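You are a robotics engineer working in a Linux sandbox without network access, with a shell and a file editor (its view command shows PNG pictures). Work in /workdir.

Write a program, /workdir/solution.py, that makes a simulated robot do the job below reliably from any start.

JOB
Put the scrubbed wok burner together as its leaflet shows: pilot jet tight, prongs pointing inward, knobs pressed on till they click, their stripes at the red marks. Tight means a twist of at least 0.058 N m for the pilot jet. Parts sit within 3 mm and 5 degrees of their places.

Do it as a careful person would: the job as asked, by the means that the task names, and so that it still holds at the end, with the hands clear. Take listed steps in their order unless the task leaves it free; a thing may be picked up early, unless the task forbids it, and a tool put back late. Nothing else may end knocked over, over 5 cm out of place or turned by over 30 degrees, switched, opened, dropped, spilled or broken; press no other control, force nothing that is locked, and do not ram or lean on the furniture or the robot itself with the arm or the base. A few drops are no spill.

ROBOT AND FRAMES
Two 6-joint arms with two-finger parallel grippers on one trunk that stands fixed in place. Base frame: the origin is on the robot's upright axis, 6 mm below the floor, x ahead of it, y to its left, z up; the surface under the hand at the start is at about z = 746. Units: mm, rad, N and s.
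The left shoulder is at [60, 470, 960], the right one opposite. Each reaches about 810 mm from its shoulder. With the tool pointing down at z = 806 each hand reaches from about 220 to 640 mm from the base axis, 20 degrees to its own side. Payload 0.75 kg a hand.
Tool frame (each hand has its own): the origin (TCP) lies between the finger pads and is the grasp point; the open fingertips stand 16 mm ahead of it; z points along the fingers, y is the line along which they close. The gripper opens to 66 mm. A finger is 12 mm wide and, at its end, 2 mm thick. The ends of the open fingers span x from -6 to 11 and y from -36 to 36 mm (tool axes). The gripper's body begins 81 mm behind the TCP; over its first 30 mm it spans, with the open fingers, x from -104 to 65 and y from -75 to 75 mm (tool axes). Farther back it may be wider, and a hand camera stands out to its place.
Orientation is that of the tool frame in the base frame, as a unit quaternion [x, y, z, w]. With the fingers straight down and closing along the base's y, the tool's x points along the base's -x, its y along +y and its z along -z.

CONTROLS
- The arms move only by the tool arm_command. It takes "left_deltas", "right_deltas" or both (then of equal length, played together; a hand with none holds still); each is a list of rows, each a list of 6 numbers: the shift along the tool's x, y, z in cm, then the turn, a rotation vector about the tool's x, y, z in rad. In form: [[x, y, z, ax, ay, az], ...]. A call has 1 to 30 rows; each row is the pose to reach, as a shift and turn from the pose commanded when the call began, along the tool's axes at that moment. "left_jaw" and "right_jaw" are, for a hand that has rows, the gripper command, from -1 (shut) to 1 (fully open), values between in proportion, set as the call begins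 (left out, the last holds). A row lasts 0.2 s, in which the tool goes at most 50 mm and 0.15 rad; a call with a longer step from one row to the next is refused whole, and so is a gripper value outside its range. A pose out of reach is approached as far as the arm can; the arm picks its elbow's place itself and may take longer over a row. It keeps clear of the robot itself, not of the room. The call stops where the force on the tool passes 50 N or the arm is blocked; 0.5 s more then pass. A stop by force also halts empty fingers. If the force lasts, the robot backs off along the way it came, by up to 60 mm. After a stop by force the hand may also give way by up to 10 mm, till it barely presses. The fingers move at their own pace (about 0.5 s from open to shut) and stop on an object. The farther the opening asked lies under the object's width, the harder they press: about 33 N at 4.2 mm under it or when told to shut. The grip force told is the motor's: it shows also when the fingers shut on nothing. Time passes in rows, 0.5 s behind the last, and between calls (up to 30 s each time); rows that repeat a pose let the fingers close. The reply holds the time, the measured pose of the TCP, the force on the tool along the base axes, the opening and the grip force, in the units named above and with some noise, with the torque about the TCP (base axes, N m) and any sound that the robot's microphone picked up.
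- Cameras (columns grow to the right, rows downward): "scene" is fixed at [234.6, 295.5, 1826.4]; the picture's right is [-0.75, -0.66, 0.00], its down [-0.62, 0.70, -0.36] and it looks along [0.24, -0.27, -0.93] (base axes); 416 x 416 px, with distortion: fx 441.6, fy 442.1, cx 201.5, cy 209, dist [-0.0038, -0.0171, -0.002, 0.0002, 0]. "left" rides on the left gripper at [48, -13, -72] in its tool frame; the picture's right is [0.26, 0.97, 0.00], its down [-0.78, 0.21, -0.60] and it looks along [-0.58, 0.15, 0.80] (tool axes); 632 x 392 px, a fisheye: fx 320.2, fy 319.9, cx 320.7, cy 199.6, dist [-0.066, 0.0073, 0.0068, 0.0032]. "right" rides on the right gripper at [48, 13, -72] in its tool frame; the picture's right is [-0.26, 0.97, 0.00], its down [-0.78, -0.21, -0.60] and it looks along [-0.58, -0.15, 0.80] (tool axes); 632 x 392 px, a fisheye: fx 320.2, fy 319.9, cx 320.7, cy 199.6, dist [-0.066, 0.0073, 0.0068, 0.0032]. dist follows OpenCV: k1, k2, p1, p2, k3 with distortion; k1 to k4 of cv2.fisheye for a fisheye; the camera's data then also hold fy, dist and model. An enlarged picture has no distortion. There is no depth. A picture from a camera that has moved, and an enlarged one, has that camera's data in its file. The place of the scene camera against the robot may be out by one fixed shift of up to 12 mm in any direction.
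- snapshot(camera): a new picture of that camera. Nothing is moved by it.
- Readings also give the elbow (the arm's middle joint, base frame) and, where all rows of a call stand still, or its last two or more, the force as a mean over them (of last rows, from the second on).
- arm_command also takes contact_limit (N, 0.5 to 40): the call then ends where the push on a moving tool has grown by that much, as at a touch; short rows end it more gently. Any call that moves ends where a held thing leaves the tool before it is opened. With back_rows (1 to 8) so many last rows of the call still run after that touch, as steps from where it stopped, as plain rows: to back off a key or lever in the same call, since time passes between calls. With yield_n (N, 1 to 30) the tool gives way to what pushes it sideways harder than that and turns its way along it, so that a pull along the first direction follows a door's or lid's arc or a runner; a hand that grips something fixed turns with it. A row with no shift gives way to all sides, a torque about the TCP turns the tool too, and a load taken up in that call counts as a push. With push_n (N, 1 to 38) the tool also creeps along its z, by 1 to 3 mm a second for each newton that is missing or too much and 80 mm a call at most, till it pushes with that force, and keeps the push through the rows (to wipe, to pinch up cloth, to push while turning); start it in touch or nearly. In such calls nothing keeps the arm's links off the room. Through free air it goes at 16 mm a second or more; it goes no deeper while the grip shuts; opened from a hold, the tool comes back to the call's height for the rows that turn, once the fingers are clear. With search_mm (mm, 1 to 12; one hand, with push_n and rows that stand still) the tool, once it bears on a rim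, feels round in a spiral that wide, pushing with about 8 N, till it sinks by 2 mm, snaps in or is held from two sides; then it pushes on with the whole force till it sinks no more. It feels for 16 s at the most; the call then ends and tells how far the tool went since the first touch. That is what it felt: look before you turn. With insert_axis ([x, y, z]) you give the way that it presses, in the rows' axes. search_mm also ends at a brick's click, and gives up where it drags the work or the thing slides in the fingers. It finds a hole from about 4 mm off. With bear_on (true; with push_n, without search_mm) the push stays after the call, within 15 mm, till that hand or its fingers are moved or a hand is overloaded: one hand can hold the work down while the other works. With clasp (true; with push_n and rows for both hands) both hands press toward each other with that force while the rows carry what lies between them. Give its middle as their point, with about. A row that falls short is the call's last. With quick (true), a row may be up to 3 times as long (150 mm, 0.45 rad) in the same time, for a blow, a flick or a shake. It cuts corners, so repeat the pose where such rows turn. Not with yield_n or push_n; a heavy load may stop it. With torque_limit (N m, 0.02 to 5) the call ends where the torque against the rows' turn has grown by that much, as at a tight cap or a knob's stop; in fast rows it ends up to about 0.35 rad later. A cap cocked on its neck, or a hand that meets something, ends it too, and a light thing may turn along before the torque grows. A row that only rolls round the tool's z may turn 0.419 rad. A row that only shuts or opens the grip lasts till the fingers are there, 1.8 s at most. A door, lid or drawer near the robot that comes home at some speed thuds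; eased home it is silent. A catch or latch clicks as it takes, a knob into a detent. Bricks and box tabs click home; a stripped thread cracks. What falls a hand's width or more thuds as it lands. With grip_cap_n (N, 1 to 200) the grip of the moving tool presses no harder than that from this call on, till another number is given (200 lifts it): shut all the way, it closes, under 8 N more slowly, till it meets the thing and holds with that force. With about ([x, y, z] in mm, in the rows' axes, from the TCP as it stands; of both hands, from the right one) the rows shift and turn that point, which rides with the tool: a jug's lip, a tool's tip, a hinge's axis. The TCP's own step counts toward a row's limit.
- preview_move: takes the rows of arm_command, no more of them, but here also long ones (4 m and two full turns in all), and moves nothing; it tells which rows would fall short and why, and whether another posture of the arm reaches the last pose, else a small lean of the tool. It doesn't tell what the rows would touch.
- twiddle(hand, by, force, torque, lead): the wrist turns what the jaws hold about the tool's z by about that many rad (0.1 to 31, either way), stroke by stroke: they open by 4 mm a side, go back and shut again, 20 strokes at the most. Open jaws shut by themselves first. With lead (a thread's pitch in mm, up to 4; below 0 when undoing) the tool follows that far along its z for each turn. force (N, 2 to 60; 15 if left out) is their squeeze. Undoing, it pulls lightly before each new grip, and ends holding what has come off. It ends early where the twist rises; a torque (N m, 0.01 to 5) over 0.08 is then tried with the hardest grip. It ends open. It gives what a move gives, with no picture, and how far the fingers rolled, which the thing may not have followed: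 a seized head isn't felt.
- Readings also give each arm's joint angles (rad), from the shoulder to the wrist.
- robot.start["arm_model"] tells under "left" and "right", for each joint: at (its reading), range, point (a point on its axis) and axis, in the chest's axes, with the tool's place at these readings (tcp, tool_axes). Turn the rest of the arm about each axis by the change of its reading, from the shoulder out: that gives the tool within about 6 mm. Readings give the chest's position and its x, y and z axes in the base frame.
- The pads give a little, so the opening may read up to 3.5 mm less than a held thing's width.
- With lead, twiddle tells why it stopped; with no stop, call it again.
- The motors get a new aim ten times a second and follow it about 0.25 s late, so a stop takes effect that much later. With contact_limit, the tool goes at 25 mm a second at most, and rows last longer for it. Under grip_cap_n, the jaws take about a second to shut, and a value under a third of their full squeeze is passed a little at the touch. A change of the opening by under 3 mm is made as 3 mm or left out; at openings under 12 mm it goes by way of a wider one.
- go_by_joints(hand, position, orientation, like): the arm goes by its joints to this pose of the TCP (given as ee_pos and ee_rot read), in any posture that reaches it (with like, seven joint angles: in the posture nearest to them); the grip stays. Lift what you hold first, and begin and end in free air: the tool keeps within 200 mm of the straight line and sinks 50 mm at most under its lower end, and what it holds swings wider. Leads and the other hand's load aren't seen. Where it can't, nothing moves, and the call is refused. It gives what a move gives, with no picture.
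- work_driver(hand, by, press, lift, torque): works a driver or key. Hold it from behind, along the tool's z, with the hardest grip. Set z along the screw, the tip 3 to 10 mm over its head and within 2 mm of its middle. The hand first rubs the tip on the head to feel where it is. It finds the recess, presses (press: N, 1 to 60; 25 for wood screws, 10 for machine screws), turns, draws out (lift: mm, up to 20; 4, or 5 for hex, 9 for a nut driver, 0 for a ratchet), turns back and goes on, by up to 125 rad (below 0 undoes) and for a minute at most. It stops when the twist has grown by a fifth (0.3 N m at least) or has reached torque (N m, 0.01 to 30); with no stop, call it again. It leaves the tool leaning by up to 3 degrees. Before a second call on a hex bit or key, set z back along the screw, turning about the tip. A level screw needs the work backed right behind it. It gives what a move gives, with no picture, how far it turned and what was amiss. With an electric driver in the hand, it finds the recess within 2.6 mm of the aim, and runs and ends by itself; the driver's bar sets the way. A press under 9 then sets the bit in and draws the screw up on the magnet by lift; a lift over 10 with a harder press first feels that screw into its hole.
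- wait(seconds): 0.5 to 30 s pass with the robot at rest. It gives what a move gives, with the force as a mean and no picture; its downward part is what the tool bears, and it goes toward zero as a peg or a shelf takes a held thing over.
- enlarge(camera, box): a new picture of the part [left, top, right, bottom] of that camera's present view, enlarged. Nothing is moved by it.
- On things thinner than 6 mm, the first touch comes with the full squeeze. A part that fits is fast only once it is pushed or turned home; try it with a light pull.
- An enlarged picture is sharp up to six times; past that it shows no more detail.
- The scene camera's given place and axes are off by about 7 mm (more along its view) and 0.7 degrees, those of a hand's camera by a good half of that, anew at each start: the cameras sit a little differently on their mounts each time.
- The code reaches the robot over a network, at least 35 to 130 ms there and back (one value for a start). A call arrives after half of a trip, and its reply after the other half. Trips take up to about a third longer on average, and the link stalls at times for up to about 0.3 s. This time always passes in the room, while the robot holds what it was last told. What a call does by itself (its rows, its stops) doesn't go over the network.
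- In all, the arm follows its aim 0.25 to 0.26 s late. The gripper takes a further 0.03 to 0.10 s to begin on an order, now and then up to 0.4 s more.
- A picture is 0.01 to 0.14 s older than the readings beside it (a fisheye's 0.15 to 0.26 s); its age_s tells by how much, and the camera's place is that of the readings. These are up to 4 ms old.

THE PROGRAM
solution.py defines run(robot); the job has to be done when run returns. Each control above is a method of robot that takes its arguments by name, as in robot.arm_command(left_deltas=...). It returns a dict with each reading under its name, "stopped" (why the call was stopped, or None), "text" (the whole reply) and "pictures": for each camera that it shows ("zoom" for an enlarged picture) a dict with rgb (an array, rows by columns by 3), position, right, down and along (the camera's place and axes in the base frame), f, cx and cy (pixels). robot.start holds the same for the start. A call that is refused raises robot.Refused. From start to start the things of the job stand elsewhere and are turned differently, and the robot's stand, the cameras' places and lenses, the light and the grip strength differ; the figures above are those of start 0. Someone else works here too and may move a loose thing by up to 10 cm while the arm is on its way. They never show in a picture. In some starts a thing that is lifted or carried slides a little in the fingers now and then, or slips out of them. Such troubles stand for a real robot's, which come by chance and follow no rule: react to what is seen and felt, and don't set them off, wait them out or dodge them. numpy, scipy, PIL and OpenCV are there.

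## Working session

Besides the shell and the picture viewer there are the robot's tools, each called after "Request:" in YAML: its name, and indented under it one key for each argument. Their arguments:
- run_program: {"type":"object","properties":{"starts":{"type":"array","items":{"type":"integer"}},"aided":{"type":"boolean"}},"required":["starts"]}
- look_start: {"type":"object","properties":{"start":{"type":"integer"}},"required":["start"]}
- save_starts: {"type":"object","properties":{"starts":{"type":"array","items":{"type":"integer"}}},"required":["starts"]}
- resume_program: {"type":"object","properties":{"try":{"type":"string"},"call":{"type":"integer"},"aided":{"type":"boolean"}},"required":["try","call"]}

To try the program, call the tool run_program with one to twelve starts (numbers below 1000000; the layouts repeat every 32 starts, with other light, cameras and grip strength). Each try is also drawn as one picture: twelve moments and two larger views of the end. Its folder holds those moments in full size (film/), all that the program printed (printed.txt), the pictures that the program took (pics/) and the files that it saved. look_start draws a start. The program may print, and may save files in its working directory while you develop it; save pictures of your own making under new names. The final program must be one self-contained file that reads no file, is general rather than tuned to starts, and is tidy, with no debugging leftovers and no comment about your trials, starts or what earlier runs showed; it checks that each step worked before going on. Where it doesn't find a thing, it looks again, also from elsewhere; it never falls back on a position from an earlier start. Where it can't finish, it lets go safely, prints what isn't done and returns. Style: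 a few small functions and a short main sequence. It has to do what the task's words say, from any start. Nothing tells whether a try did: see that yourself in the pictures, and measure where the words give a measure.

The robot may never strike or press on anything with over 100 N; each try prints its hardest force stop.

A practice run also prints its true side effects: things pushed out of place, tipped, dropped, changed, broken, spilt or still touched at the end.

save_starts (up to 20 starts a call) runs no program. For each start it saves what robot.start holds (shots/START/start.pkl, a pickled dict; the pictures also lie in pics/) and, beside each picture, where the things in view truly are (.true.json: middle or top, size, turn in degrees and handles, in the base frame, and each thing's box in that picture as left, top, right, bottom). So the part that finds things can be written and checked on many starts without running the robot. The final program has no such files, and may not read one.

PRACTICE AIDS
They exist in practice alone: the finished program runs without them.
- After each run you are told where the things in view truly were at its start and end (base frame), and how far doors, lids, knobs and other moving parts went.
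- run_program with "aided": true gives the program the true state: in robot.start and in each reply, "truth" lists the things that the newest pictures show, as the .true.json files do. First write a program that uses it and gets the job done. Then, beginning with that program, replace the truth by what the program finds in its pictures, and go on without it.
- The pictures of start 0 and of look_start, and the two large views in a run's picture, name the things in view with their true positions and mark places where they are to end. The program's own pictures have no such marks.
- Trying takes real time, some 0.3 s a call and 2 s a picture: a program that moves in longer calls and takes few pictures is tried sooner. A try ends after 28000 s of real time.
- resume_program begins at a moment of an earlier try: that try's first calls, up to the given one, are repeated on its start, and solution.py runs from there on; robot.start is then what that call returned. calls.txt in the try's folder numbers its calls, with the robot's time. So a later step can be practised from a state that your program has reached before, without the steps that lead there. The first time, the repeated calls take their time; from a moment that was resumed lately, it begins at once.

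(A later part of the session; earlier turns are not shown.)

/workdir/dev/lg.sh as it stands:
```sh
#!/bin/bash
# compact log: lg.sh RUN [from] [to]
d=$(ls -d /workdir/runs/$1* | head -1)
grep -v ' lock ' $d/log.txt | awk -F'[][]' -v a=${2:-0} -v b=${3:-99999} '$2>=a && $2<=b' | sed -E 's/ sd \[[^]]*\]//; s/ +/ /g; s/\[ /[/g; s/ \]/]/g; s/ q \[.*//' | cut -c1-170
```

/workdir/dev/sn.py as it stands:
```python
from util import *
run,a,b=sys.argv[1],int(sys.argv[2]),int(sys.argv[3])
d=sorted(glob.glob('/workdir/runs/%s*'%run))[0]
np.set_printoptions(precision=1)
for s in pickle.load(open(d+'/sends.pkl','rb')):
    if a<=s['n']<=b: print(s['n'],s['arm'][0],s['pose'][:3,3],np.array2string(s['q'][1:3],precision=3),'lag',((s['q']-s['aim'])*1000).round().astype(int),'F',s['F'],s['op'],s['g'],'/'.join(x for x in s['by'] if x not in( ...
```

Request:
run_program:
  starts: [1,13,0]
  aided: true

```text
start 1: the program ran to its end; ended at 1438 s after 977 calls; force stops 0; side effects: none; picture: runs/035_start1/film.png
truly, at the start (base frame, mm): inner burner middle [506.0, -155.0, 777.0], turned -92.0 degrees; flame crown middle [651.0, -164.0, 769.0], turned 26.0 degrees; burner ring middle [656.0, -299.0, 774.0], turned 84.0 degrees; flame ring middle [512.0, -280.0, 765.0], turned -92.0 degrees; wind guard middle [586.0, 264.0, 780.0], turned 170.0 degrees; wok prong middle [448.0, 347.0, 798.0], turned -92.0 degrees; wok prong middle [446.0, 295.0, 798.0], turned -92.0 degrees; wok prong middle [445.0, 243.0, 798.0], turned -92.0 degrees; wok prong middle [443.0, 191.0, 798.0], turned -92.0 degrees; pilot jet middle [396.0, -173.0, 765.0], turned 48.0 degrees; gas knob middle [405.0, -238.0, 772.0], turned -106.0 degrees; gas knob middle [342.0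, -279.0, 760.0], turned 120.0 degrees; wok burner body middle [548.0, 9.0, 789.0], turned -92.0 degrees; burner board middle [555.0, 9.0, 758.0], turned -92.0 degrees
truly, at the end (base frame, mm): flame crown middle [566.0, 9.0, 846.0], turned 15.0 degrees; burner ring middle [572.0, 3.0, 824.0], turned 130.0 degrees; flame ring middle [512.0, -280.0, 765.0], turned -92.0 degrees; wind guard middle [586.0, 264.0, 780.0], turned 170.0 degrees; wok prong middle [448.0, 347.0, 798.0], turned -92.0 degrees; wok prong middle [446.0, 295.0, 798.0], turned -92.0 degrees; wok prong middle [445.0, 243.0, 798.0], turned -92.0 degrees; wok prong middle [443.0, 191.0, 798.0], turned -92.0 degrees; pilot jet middle [501.0, 11.0, 825.0], turned 87.0 degrees; gas knob middle [405.0, -238.0, 772.0], turned -106.0 degrees; gas knob middle [342.0, -279.0, 760.0], turned 120.0 degrees; staff t-shirt middle [520.0, 542.0, 789.0], its own corners (two of the hem, then the upper outer ends) [[425.0, 536.0, 750.0], [531.0, 561.0, 747.0], [436.0, 416.0, 757.0], [452.0, 604.0, 746.0]], the middle of its top edge [630.0, 507.0, 750.0], 12% lying open
CUT
real 1872 s

start 13: the program ran to its end; ended at 1350 s after 892 calls; force stops 0; side effects: none; picture: runs/035_start13/film.png
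truly, at the start (base frame, mm): inner burner middle [563.0, -151.0, 776.0], turned 80.0 degrees; flame crown middle [685.0, -154.0, 768.0], turned 46.0 degrees; burner ring middle [743.0, -306.0, 773.0], turned 99.0 degrees; flame ring middle [581.0, -264.0, 764.0], turned -87.0 degrees; wind guard middle [632.0, 301.0, 779.0], turned 106.0 degrees; wok prong middle [467.0, 356.0, 797.0], turned -87.0 degrees; wok prong middle [470.0, 304.0, 797.0], turned -87.0 degrees; wok prong middle [472.0, 252.0, 797.0], turned -87.0 degrees; wok prong middle [475.0, 200.0, 797.0], turned -87.0 degrees; pilot jet middle [406.0, -171.0, 751.0], turned 7.0 degrees; gas knob middle [478.0, -214.0, 771.0], turned -87.0 degrees; gas knob middle [413.0, -292.0, 763.0], turned 97.0 degrees; wok burner body middle [594.0, 27.0, 788.0], turned -87.0 degrees; burner board middle [601.0, 27.0, 757.0], turned -87.0 degrees
truly, at the end (base frame, mm): inner burner middle [591.0, 13.0, 821.0], turned 15.0 degrees; flame crown middle [591.0, 14.0, 845.0], turned 80.0 degrees; burner ring middle [591.0, 12.0, 818.0], turned 121.0 degrees; flame ring middle [591.0, 12.0, 835.0], turned -134.0 degrees; wind guard middle [591.0, 12.0, 824.0], turned 26.0 degrees; wok prong middle [532.0, -49.0, 842.0], turned -44.0 degrees; wok prong middle [648.0, 72.0, 842.0], turned 135.0 degrees; wok prong middle [531.0, 70.0, 842.0], turned -134.0 degrees; wok prong middle [650.0, -47.0, 842.0], turned 46.0 degrees; pilot jet middle [526.0, 11.0, 824.0], turned 30.0 degrees; gas knob middle [458.0, 60.0, 820.0], turned -87.0 degrees; gas knob middle [460.0, -40.0, 820.0], turned -88.0 degrees; staff t-shirt middle [523.0, 557.0, 788.0], its own corners (two of the hem, then the upper outer ends) [[430.0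, 543.0, 749.0], [533.0, 576.0, 746.0], [450.0, 423.0, 756.0], [451.0, 613.0, 745.0]], the middle of its top edge [636.0, 530.0, 749.0], 12% lying open
real 1613 s

start 0: the program ran to its end; ended at 1296 s after 944 calls; force stops 0; side effects: none; picture: runs/035_start0/film.png
truly, at the start (base frame, mm): inner burner middle [555.0, -95.0, 778.0], turned -130.0 degrees; flame crown middle [686.0, -102.0, 769.0], turned 67.0 degrees; burner ring middle [756.0, -280.0, 774.0], turned 89.0 degrees; flame ring middle [587.0, -191.0, 766.0], turned -84.0 degrees; wind guard middle [638.0, 335.0, 781.0], turned -84.0 degrees; wok prong middle [440.0, 399.0, 799.0], turned -84.0 degrees; wok prong middle [446.0, 348.0, 799.0], turned -84.0 degrees; wok prong middle [451.0, 296.0, 799.0], turned -84.0 degrees; wok prong middle [457.0, 244.0, 799.0], turned -84.0 degrees; pilot jet middle [398.0, -81.0, 753.0], turned -167.0 degrees; gas knob middle [414.0, -138.0, 761.0], turned -106.0 degrees; gas knob middle [469.0, -302.0, 773.0], turned 139.0 degrees; wok burner body middle [586.0, 78.0, 789.0], turned -84.0 degrees; burner board middle [593.0, 79.0, 759.0], turned -84.0 degrees
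truly, at the end (base frame, mm): inner burner middle [581.0, 97.0, 823.0], turned 72.0 degrees; flame crown middle [581.0, 96.0, 846.0], turned 15.0 degrees; burner ring middle [581.0, 98.0, 819.0], turned 41.0 degrees; flame ring middle [580.0, 97.0, 837.0], turned -26.0 degrees; wind guard middle [582.0, 97.0, 826.0], turned -52.0 degrees; wok prong middle [529.0, 31.0, 844.0], turned -37.0 degrees; wok prong middle [647.0, 46.0, 844.0], turned 53.0 degrees; wok prong middle [513.0, 148.0, 844.0], turned -128.0 degrees; wok prong middle [631.0, 164.0, 844.0], turned 142.0 degrees; pilot jet middle [517.0, 89.0, 826.0], turned -105.0 degrees; gas knob middle [444.0, 129.0, 822.0], turned -82.0 degrees; gas knob middle [457.0, 30.0, 822.0], turned -82.0 degrees; staff t-shirt middle [485.0, 603.0, 789.0], its own corners (two of the hem, then the upper outer ends) [[392.0, 584.0, 750.0], [493.0, 623.0, 747.0], [419.0, 465.0, 757.0], [409.0, 655.0, 747.0]], the middle of its top edge [598.0, 582.0, 750.0], 12% lying open
real 1477 s
```

```bash
cd /workdir && cp -r src tmp/src_bak4; cat > dev/br.py <<'E'
import sys,re,glob,os
AB={'pilot jet':'J','inner burner':'I','flame crown':'C','burner ring':'R','flame ring':'F','wind guard':'G','wok prong':'P','gas knob':'K'}
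for pat in sys.argv[1:]:
  for d in sorted(glob.glob('/workdir/runs/%s'%(pat if '_' in pat else pat+'*')),key=lambda d:int(d.split('start')[1])):
    o=[];nf=0
    for l in open(d+'/log.txt'):
        m=re.match(r'\[(\d+)\] +(.*)',l)
        if not m: continue
        n,l=m[1],m[2]
        if l.startswith('facets'): nf+=1;continue
        if nf and not l.startswith(('jaws','lock','SLID')): o.append('T%d'%(nf-1));nf=0
        if l.startswith('STEP'): o.append('|%s@%s'%(AB[l[5:]],n))
        elif m:=re.match(r'pick (\w+ \w+) (\w)\w+ slant (\d+) (\w)\w+ w (\d+).*(last|stand)',l): o.append(m[2].upper()+m[3]+m[4]+({'4':'#' if 'ring' in m[1] else '','55':'=','40':'#','36':'='}.get(m[5],''))+('>' if m[6]=='stand' else ''))
        elif l.startswith('insert n'): o[-1]+='+' if 'True' in l else '-'
        elif l.startswith('MISHAP'): o.append('!%s@%s'%('_'.join(l.split()[-2:]),n))
        elif l.startswith('drag'): o.append('drag')
        elif l.startswith('CRASH'): o.append('CRASH')
        elif l.startswith('!!'):
            if 'snap' in l: o[-1]+='*'
            else: o.append('!!'+re.sub(r"\W+",'_',l[3:].replace('None',''))[:30])
        elif l.startswith('search') and o: o[-1]+='?'
    print(os.path.basename(d)[9:]+':',' '.join(o),'end@'+n)
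E
python dev/br.py 035; dev/lg.sh 035_start1 320 460
```

```text
0: |J@60 drag R50u+ T16 |I@227 R15u> L20u+ |C@301 R45d> L25u+ |R@371?????????????? R35u> L20u+ |F@488 R10u> L20u+ |G@570 L10u-+ |P@630 L25d=+ |P@671 L45d+ |P@712 L25d=+ L25d= |P@779 L0d+ |K@817 R10u> L10u+* |K@889 R30u-+* end@942
1: |J@56 R85d> !longer_there@62??? R95d> R60u+ T15 |I@248 R35u+ |C@294 R35u+ |R@333 R35u !has_slipped@361 !!stopped_in_row_5_right_hand_th !was_stopped@366??????????????????????????????????????????????????????????????????? !be_found@499????????????????????????????????????????????????????????????????????????????????? !be_found@657??????????????????????????????????????????????????????????????????? !be_found@792??????????????????????????????????????????????????????????????????????????????????????????????? !be_found@977 end@977
13: |J@54 drag R65u+ T15 |I@215 R40u+ |C@266 R40u+ |R@303 R35u+ |F@346 R40u-+ |G@389 L30u+ |P@431 L45u=+ |P@474 L15d>-+ R45u=---+ |P@621 L40d=---+ |P@721 L15d+ |K@764 R10u> L10u+* |K@842 R70u+* end@890
[322] lower n=2 False F -1.1/-0.5 [0.2 0. 0.4] [-0.2 0.6 0.4]
[326] feel n=4 True F 5.9 [1.3 1.3 33.1]
[327] lower n=1 True F 4.2/-0.5 [1.4 1.3 3.3] [0.2 -0.1 0.3]
[329] track flame crown 0.87 moved [-0.1 0.1 0.1 -0.1 -0.1 0.] at [1.1 1.5 33.3] t0.3 truth[0.4 0.2 -0.8] t1
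[329] insert n=11 True [1.8 0.5 0.3 0.]
[331] jaws n=1 50.9 50.8 0.0
[333] track flame crown 0.93 moved [0.7 1.1 0.4 -0.1 -0.3 -0.1] at [0.8 1.1 33.2] t0.3 truth[-0.2 -0.5 -0.7] t0
[333] seated n=0 True [1.4 0. 0. 0.]
[333] KEPT
[333] STEP burner ring
[336] track burner ring 0.86 moved [0.6 1. -0.1 0.6 -0.4 1.1] at [101.4 -304.8 -44.1] t0.9 truth[1.1 -0.2 -0.4] t0
[336] seated n=0 False [321.2 -44.1 0.9 0.]
[336] pick burner ring right slant 35 up w 22 op 65.7 cost 1.3 last [0. -0. -0.] time 532.6 real 626
[339] track burner ring 0.83 moved [-0.4 -0.3 -0.3 0. 0.3 -0.1] at [100.9 -305.1 -44.4] t0.7 truth[1.5 0.2 -0.1] t0
[347] lower n=6 False F 0.5/2.0 [-0.9 -0.7 -1.] [0.1 0.1 0.2]
[349] jaws n=1 0 23.9 33.4
[349] carry burner ring right slant 35 up w 22 op 23.9 cost 1.3 last [0. -0. -0.] time 548.8 real 641
[354] track burner ring 0.66 moved [3.9 -8.2 -2.7 -15.8 -10.1 -1.6] at [75.9 -363.2 -7.3] t19.2 truth[2.5 -0.1 -0.3] t19
[358] track burner ring 0.31 moved [2.9 -7.6 -1.7 5.6 -9.1 -1.5] at [-17.4 -16.9 43.8] t12.2 truth[10.4 3.1 -5.9] t34
[361] SLID 0.66 [-1. 1.4 -0. -0. -0. -0.1]
[361] track burner ring 0.22 moved [-8.3 -9.5 14.6 17.7 1.7 3.3] at [-30.9 -16.8 60.7] t18.9 truth[20.6 6.4 -22.3] t34
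[361] MISHAP the burner ring has slipped
[361] KEPT
[363] jaws n=1 76.0 66.0 0.0
[365] !! stopped in row 5 (right hand): the arm was blocked; the commanded pose is now the measured one ['stopped in row 5 (right hand): the arm was blocked; the commande
[366] MISHAP the right arm was stopped
[366] KEPT
[368] jaws n=1 6.0 5.9 0.0
[379] search burner ring 0.20 [187.2 -258.3 0.9] t126 truth[-167.1 257.2 30.9] t6
[380] search burner ring 0.26 [-128.3 399.2 -3.7] t91 truth[136.3 -388.8 26.] t6
[381] search burner ring 0.31 [-64.8 -268.2 -22.9] t10 truth[69.9 263. 28.7] t6
[382] search burner ring 0.14 [119.4 -405.1 -9.8] t150 truth[-110.9 390.8 46.1] t6
[383] search burner ring 0.10 [-203.8 49.1 0.8] t118 truth[226.1 -54.9 28.9] t6
[384] search burner ring 0.13 [106. -305.2 5.] t145 truth[-103.5 307. 30.5] t6
[388] search burner ring 0.29 [-54.1 -299.8 13.] t144 truth[71.1 296.5 22.4] t6
[389] search burner ring 0.19 [-154.6 -322.1 9.5] t95 truth[178.8 316. 13.9] t6
[390] search burner ring 0.17 [-197.5 -89.7 -4.3] t87 truth[221.2 87.6 25.6] t6
[391] search burner ring 0.64 [-40.1 -62.8 58.9] t117 truth[51.7 70.9 -29.4] t6
[396] track burner ring 0.32 moved [13.4 -2.1 1.4 4.7 3.8 -4.6] at [-25.1 -66. 61.1] t120.3 truth[38.3 73. -30.8] t6
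[398] search burner ring 0.22 [-165.2 -30. -13.3] t59 truth[187.1 24. 26.8] t6
[399] search burner ring 0.22 [-62. 163.2 35.5] t148 truth[77.9 -165.9 0.5] t6
[400] search burner ring 0.21 [-58.2 -39.3 43.5] t58 truth[53.3 27.3 -30.3] t6
[401] search burner ring 0.28 [-65. 407. -6.1] t147 truth[81.1 -410. 42.] t6
[402] search burner ring 0.17 [67. 208.6 -17.6] t32 truth[-68.1 -214.9 25.6] t6
[403] search burner ring 0.17 [-71.3 3.1 57.2] t119 truth[87.3 2.6 -27.2] t6
[410] search burner ring 0.20 [186.7 -258.8 0.7] t127 truth[-166.6 257.3 31.2] t6
[411] search burner ring 0.26 [-128. 399.2 -3.7] t91 truth[136. -388.8 25.9] t6
[412] search burner ring 0.33 [-67.9 -267.4 -17.2] t12 truth[72.1 260.9 23.1] t6
[413] search burner ring 0.14 [119.1 -404.9 -9.5] t150 truth[-110.7 390.6 45.8] t6
[414] search burner ring 0.10 [-203.2 49.6 0.8] t117 truth[225.6 -55. 28.8] t6
[415] search burner ring 0.11 [102.2 -301.9 13.] t120 truth[-103.8 306.6 17.2] t6
[419] search burner ring 0.22 [-78.4 -292.4 -5.1] t32 truth[78.4 282. 13.1] t6
[420] search burner ring 0.16 [-197.5 -88. -4.1] t89 truth[221.1 86. 25.8] t6
[421] search burner ring 0.18 [-154.5 -322.5 9.8] t95 truth[178.7 316.5 13.7] t6
[422] search burner ring 0.01 [-301.9 -47.1 -33.6] t26 truth[306.8 34.4 40.8] t6
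[423] search burner ring 0.65 [-39.6 -62.7 59.2] t118 truth[51.3 70.6 -29.5] t6
[428] track burner ring 0.31 moved [13.1 -3. 1.7 3.1 0.3 -5.7] at [-25.1 -66.6 61.6] t120.7 truth[38.2 73.6 -31.1] t6
[430] search burner ring 0.22 [-43.9 -32.6 25.8] t31 truth[48.9 18.5 -18.] t6
[431] search burner ring 0.26 [-164.6 -47.6 -13.] t59 truth[186.5 41.5 26.6] t6
[432] search burner ring 0.36 [-80.8 394.2 -5.8] t144 truth[82.4 -392.7 41.1] t6
[433] search burner ring 0.32 [-90.6 114.5 20.6] t28 truth[91.7 -124.7 -13.1] t6
[434] search burner ring none
[435] search burner ring 0.18 [67.9 207.4 -17.9] t32 truth[-68.9 -213.7 25.9] t6
[442] search burner ring 0.20 [186.7 -258.5 0.9] t126 truth[-166.5 257.1 30.9] t6
[443] search burner ring 0.26 [-129. 399.2 -3.7] t91 truth[137. -388.8 26.] t6
[444] search burner ring 0.32 [-64.7 -267.8 -23.] t10 truth[69.8 262.5 28.7] t6
[445] search burner ring 0.14 [119.5 -405.4 -9.8] t151 truth[-110.9 391.2 46.2] t6
[446] search burner ring 0.10 [-204.7 48.4 0.8] t119 truth[226.9 -54.1 29.2] t6
[447] search burner ring 0.12 [105.9 -305.5 4.4] t145 truth[-103.4 307.3 31.1] t6
[451] search burner ring 0.29 [-75.3 -304.3 -4.8] t35 truth[73.7 298.5 13.2] t6
[452] search burner ring 0.12 [-237.6 -97.3 0.5] t104 truth[232.4 81.8 25.5] t6
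[453] search burner ring 0.19 [-154.6 -321.5 9.5] t95 truth[178.8 315.3 13.9] t6
[454] search burner ring 0.47 [284.5 -276.9 -10.1] t151 truth[-268.8 270.8 46.5] t6
[455] search burner ring 0.63 [-40.4 -62.2 59.2] t118 truth[52.2 70.1 -29.5] t6
[460] track burner ring 0.33 moved [16.3 -3.8 1.2 5.8 6.7 -1.2] at [-22.9 -66.9 61.2] t120.8 truth[35.9 73.9 -30.8] t6
```

View /workdir/runs/035_start13/film.png

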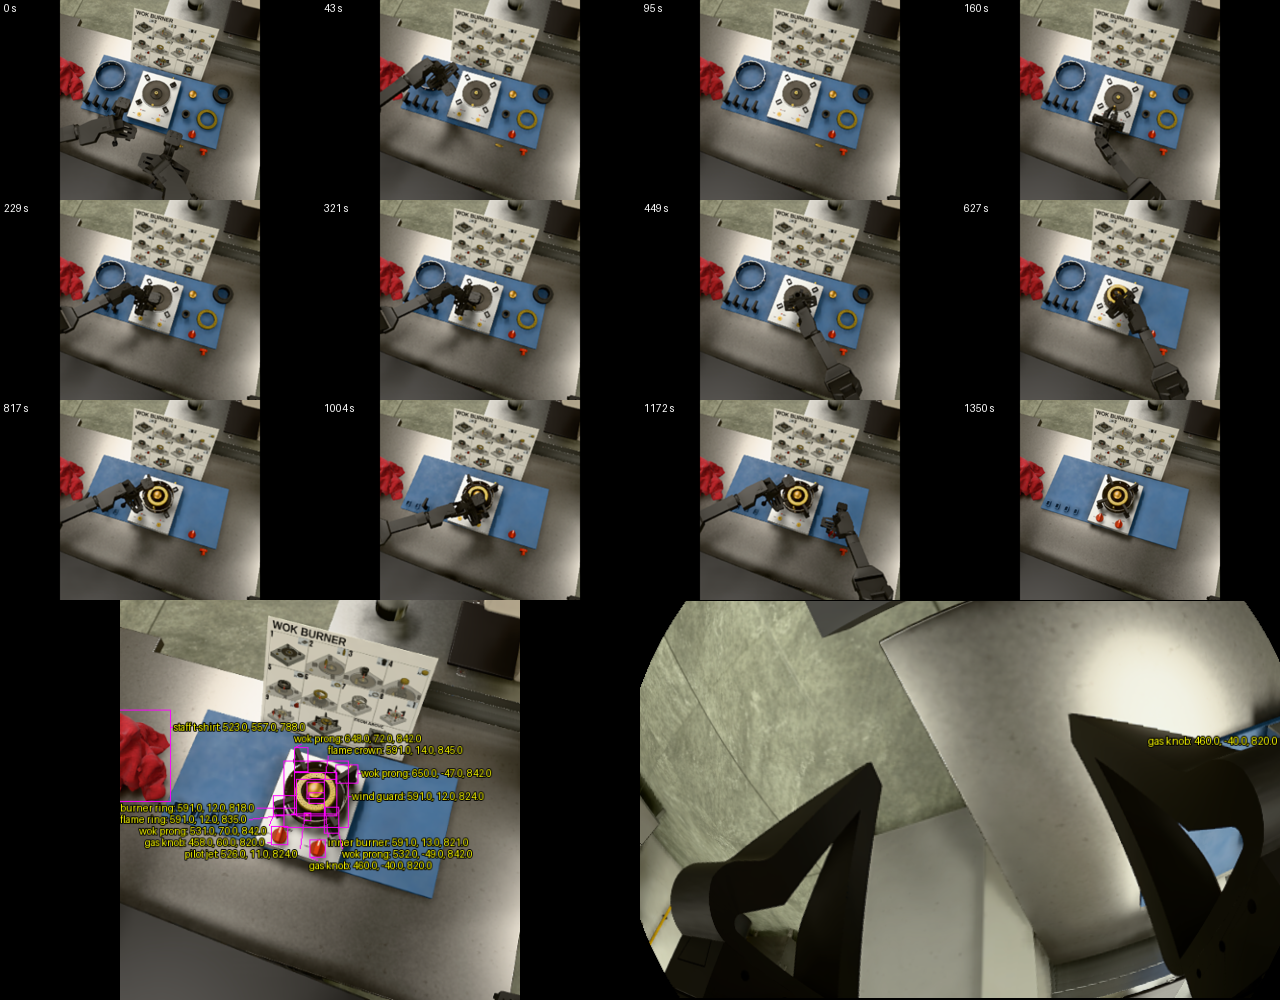

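```bash
cd /workdir/dev && export OMP_NUM_THREADS=1; python sn.py 035_start1 349 367 | cut -c1-150; for s in 0 13; do ./lg.sh 035_start$s | grep -E 'ring|guard' | grep -vE 'STEP|\] carry' | sed -E 's/ op .*//; s/ (burner|flame) ring| wind guard//' | awk -F'[][]' '$2<620' | cut -c1-110 | grep -v 'search 0.[0-3]'; echo; done
```

```text
349 r [  63.5 -327.8  -18.1] [1.19  0.817] lag [ 0 14  9  1 -2  2] F [0.7, 0.2, 1.7] 23.9 33.4 pick/grasp/jaws
350 r [  66.3 -325.8    0.2] [1.156 0.822] lag [  3  52  12  14   1 -11] F [7.4, 2.8, -8.3] 22.0 33.0 carry/lift/heave
351 r [  51.4 -341.    -0. ] [1.089 0.958] lag [ 8 88  8  5 -1  7] F [14.1, 7.5, -8.5] 21.7 33.1 carry/lift/heave
352 r [  40.  -360.6    1.8] [1.024 1.076] lag [ -2  53   5  20   3 -22] F [5.5, 2.8, -7.3] 21.4 33.1 carry/lift/heave
353 r [  31.6 -373.8   19.8] [0.935 1.188] lag [  2  53   7  12   4 -17] F [6.3, 3.2, -8.1] 21.4 33.0 carry/lift/heave
355 r [-26.  -74.3 117.5] [1.223 0.184] lag [ 1 26  7 -3 11 -4] F [1.1, 1.3, -3.4] 21.4 33.8 perform/carry/travel
356 r [-18.1 -94.6  42. ] [1.326 0.222] lag [-26 -23  30  -6 -17   8] F [0.0, -5.3, 11.0] 12.4 10.9 perform/carry/travel
357 r [-12.1 -52.4  76.3] [1.289 0.206] lag [  8  35  29   1 -10  -1] F [7.0, 7.2, -1.8] 3.1 33.3 <genexpr>/insert/reach
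359 l [-37.9 100.  147.4] [0.953 0.661] lag [-4 -4 38  9 -8 -2] F [-4.9, 3.5, -1.0] 66.0 0.1 insert/gauge/watch/travel
360 l [-36.2 101.5 148.3] [0.957 0.649] lag [-4  1 27  7 -7 -5] F [-5.8, 3.7, -0.9] 66.0 0.1 insert/gauge/watch/travel
362 l [-34.6 100.1 148.3] [0.96  0.646] lag [-1  9 13  0 -3  0] F [1.6, -0.3, 1.3] 66.0 0.0 recover/let_go
363 l [-34.6 100.2 148.3] [0.958 0.648] lag [-1  8 15  2 -5 -2] F [-1.1, 0.0, 0.1] 66.0 0.0 recover/let_go/jaws
364 l [-34.8 100.3 147.9] [0.96  0.646] lag [-2  9 14  4  0  0] F [-6.1, 3.2, -1.6] 66.0 0.0 recover/let_go/reach
366 r [-15.2 -53.   62.8] [1.26  0.309] lag [-2 41 -2  3  8 -1] F [-1.2, -0.8, -1.5] 0.0 25.6 recover/travel
367 r [-16.9 -53.3  59. ] [1.26 0.32] lag [ 2 23 21  0 -4  1] F [-1.7, -1.9, -1.6] 0.0 25.8 recover/let_go
[13] search 0.90 [62.3 250.4 -44.2] t0 truth[-1.1 -0.3 -0.8] t0
[14] search 0.54 [111.1 -369.7 -43.3] t16 truth[2.8 0.4 -1.6] t13
[15] search 0.58 [-123.5 365.6 -4.9] t84 truth[237.6 -755.9 -25.7] t13
[16] search 0.55 [-49.8 -262.5 -40.4] t5 truth[163. -110.1 -5.] t13
[20] search 0.92 [-46.2 -268.9 -44.4] t0 truth[1.6 1.2 -0.6] t0
[374] track 0.14 moved [-9.4 -1.1 -1.4 -2.9 -3.5 1.] at [-104.6 347.2 -5.5] t87.3 truth[225. -761.8 -25.3] t13
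[379] search 0.44 [-115.5 285.1 82.8] t125 truth[238.3 -696.4 -103.3] t13
[381] search none
[390] search 0.54 [122.6 -392.2 -43.5] t15 truth[-2.2 -1.5 -2.4] t13
[391] search 0.50 [-40.5 -272.8 -28.] t0 truth[161. -125.1 -18.5] t13
[393] search 0.57 [-368.8 256.5 101.3] t88 truth[505.6 -656.7 -131.9] t13
[398] track 0.05 moved [-9.4 0.6 -3.1 -0.5 -9.5 0.5] at [-378.3 257.2 100.9] t97.3 truth[515. -657.3 -128.8] t
[401] search 0.67 [131.2 -403.3 -45.4] t13 truth[-10.9 9.1 -0.7] t13
[404] track 0.76 moved [-5.7 10.2 0.7 -0.2 -1.5 1.5] at [125.9 -393.2 -44.7] t13.2 truth[-5.2 -1.1 -1.4] t13
[404] pick right slant 35 up w 22
[407] track 0.72 moved [-0.6 -0.3 0. 0.4 0.1 1.] at [125.1 -393.4 -44.6] t13.6 truth[-4.6 -0.7 -1.4] t13
[427] track 0.77 moved [6.7 -1.8 -4.3 -8. -11.1 -1.8] at [1.7 -408.5 -22.] t14.4 truth[-4.3 0.5 -1.] t14
[450] track 0.75 moved [1.2 0.2 -0.4 -0.2 -0.3 -0.9] at [-258.7 -159.8 -57.4] t0.4 truth[-0.1 1.8 -0.1] t0
[453] track 0.64 moved [1.8 -0.9 -0.6 0.1 -0.2 0.1] at [-256.9 -160.6 -57.6] t0.2 truth[-1.9 2.6 0.1] t0
[453] pick left slant 20 up w 22
[456] track 0.66 moved [-1. 0.6 0.6 -0.1 0.4 3.5] at [-258. -160. -57.] t0.2 truth[-0.9 2. -0.5] t0
[470] track 0.74 moved [0.1 0.7 -0.8 -1.5 -3.4 -4.8] at [-286.9 -90.1 -18.4] t5.0 truth[-0.3 2. -1.] t5
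[473] track 0.83 moved [0.3 -0.9 0.2 0.5 -0.2 0.9] at [-0.5 0.3 62.3] t0.5 truth[0.2 -0.6 -0.8] t1
[484] track 0.73 moved [0.4 0.1 -0.2 0.3 -0.1 1.1] at [-0.9 1.1 10.5] t0.7 truth[-0.4 -0.2 -1.] t1
[488] track 0.66 moved [-0.7 0.5 0.4 -0.2 -0.2 -0.1] at [-0.6 0.4 0.4] t0.3 truth[0.4 0.1 -0.9] t0
[491] track 0.89 moved [0.5 1.4 0. 0.3 -0.1 1.6] at [-31.7 -286.2 -44.4] t0.2 truth[-2.8 -0.2 -0.6] t0
[491] pick right slant 10 up w 16
[494] track 0.87 moved [0.4 0.3 -0.2 0.4 0.2 -0.9] at [-31.4 -285.8 -44.6] t0.4 truth[-3.2 -0.5 -0.4] t0
[507] track 0.89 moved [-0.9 -0.3 -0.1 -0.1 -0.1 -1.4] at [-43.6 -290.6 -0.1] t2.4 truth[-3.4 -0.9 -0.9] t2
[531] track 0.79 moved [1.3 -0.1 -0.4 0.2 -0.3 -0.1] at [-258.7 -160.1 -57.4] t0.4 truth[-1.3 1.3 0.4] t0
[534] track 0.77 moved [-0.3 -0.6 -0.5 0.1 -0.1 1.4] at [-258.6 -160.7 -57.5] t0.2 truth[-1.4 1.9 0.5] t0
[534] pick left slant 20 up w 16
[540] track 0.75 moved [-0.7 0.2 -0.1 0.4 -0.2 0.8] at [-259.3 -160.5 -57.6] t0.5 truth[-0.6 1.7 0.6] t0
[556] track 0.84 moved [-0.4 -0.7 0.2 0.3 0.2 -0.1] at [-263.1 -148.5 -13.7] t1.6 truth[0. 2.1 -0.3] t2
[559] track 0.86 moved [0.3 -0.3 0.7 -0.8 -0.4 -0.9] at [0.3 0.2 59.5] t1.3 truth[-0.4 0.3 -0.5] t1
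[566] track 0.82 moved [0. -0.1 0.1 0.2 0.7 0.2] at [-0.2 0.3 33.3] t0.9 truth[-0. 0.2 -0.3] t1
[570] track 0.82 moved [0. 0.1 0.3 -0.2 -0.5 4.1] at [0.1 0.1 26.3] t0.5 truth[-0.4 -0.5 -0.3] t0
[573] track 0.85 moved [-0.6 0.9 -1. 0.1 -0.1 -1.6] at [87.1 230.1 -45.2] t0.5 truth[2.4 -1.8 0.2] t0
[573] pick left slant 10 up w 4
[576] track 0.80 moved [-0.7 -0.2 -1. 0.7 0.5 -0.6] at [86.2 230.2 -46.1] t0.6 truth[3.1 -1.6 1.1] t0
[588] track 0.85 moved [-0.3 1. -2.9 1.6 1.2 -0.2] at [72. 237. -11.6] t2.2 truth[3.4 -1.8 -0.3] t2
[591] track 0.74 moved [-0.7 1.3 -3.4 -0.6 -3.5 -11.5] at [-0.3 0.9 47.2] t3.5 truth[1.2 -1.6 2.8] t0
[609] track 0.81 moved [2. -0.7 0.7 1.1 2.7 3.7] at [4.4 0.2 0.9] t1.9 truth[-0.6 -1. 2.1] t3
[611] track 0.85 moved [-0.2 -0.3 0.6 -0.3 0.8 -1.3] at [-1.7 1.1 20.4] t1.1 truth[-0.8 0.8 1.6] t1

[13] search 0.91 [34. 272.4 -44.] t0 truth[1. -0.7 -1.] t0
[14] search 0.84 [115.8 -340.6 -44.7] t1 truth[-1.7 0.3 0.2] t0
[15] search 0.88 [-45.3 -290.2 -43.9] t0 truth[-0.4 0.3 -1.1] t0
[306] track 0.77 moved [-1.9 0.6 -0.4 0.1 0.2 1.3] at [144.7 -322.3 -45.1] t0.5 truth[2.3 1.4 0.6] t0
[306] pick right slant 35 up w 22
[309] track 0.80 moved [-0.7 -0.3 -0.1 0.2 0.5 1.7] at [143.9 -322.6 -45.2] t0.2 truth[3. 1.7 0.7] t0
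[326] track 0.78 moved [2.2 -0.6 -1. -1.1 -2.4 1.2] at [34.5 -399.3 -21.1] t4.3 truth[5.2 -0.1 1.7] t4
[329] track 0.79 moved [-0.2 0.3 0.5 -0.1 0. 0.1] at [-0.4 1.7 59.3] t6.6 truth[-1.3 -1.4 -2.7] t6
[339] track 0.68 moved [-0.2 -1. -0.7 -0.4 0.2 -0.3] at [-1.3 -2.7 11.4] t5.5 truth[-0.7 -0.2 0.2] t6
[343] track 0.46 moved [-0. -1.4 -0.9 -4.1 0.9 1.3] at [-0.2 -2.5 -0.8] t4.2 truth[-0.5 0.1 1.4] t0
[346] track 0.75 moved [0. -0.1 0.6 4. -1.1 -0.6] at [0.1 -1.5 -0.3] t0.2 truth[-0.5 0.2 0.8] t0
[349] track 0.89 moved [-1.5 -0.1 -0.6 -0.3 -0.6 -0.1] at [-15.6 -277.8 -44.5] t0.6 truth[1.4 1.7 -0.5] t0
[349] pick right slant 40 up w 16
[352] track 0.87 moved [-0.6 0.8 -0.6 -0.4 0.2 -0.3] at [-16.3 -277.1 -45.1] t0.5 truth[2. 0.9 0.1] t0
[364] track 0.89 moved [-0.7 1. -0.3 0.8 0.1 -4.6] at [-29.4 -282.8 -8.2] t2.2 truth[2.3 1. 0.2] t2
[369] track 0.84 moved [-0.2 0.5 -0.5 1.1 0.4 -0.4] at [-1.8 -0. 50.9] t1.2 truth[0.1 -0.1 -0.9] t1
[375] track 0.80 moved [1.7 2.9 -1.5 5.5 -0.4 -0.5] at [3.4 3.2 37.6] t5.8 truth[0.3 0.2 -0.6] t5
[377] track 0.87 moved [0. 0. -0.2 -0.1 -0.1 -2.3] at [-1.4 1. 54.9] t0.2 truth[-0.1 -0.2 0.1] t0
[385] track 0.72 moved [0.3 -0.1 -0. -0.1 0.5 -1.2] at [0.3 -0.1 29.8] t0.7 truth[-0.8 -0.3 0.2] t1
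[389] track 0.78 moved [0.5 -0.4 0.3 1.8 0.2 0.1] at [0.4 -0.2 26.3] t1.8 truth[-1. 0.1 -0.3] t0
[392] track 0.84 moved [-1.7 0.3 -1.2 -0.5 0.2 -1.6] at [45.3 287.3 -45.2] t0.4 truth[1.3 0.5 0.2] t0
[392] pick left slant 30 up w 4
[395] track 0.76 moved [0.6 -0.2 -0.7 0.1 -0. -0.5] at [45.9 287.2 -45.9] t0.4 truth[0.8 0.7 0.9] t0
[409] track 0.79 moved [0.9 0.1 -1.1 0.4 0.1 -3.4] at [13.3 295.8 -5.6] t1.9 truth[-0.1 0.2 1.6] t1
[414] track 0.74 moved [-0.7 0.4 -0.5 0.6 0.2 -5.7] at [-3.7 1.5 49.9] t1.2 truth[0.2 0.7 1.1] t2
[427] track 0.77 moved [-0.4 0.4 -0.1 -0.1 0.3 0.1] at [0.8 -0.9 0.7] t1.2 truth[-0.4 0.1 1.3] t1
[431] track 0.77 moved [0. 0. -0.1 0.2 0. 6.7] at [0. 0.1 -0.1] t0.2 truth[0.5 -0.3 0.1] t0
```

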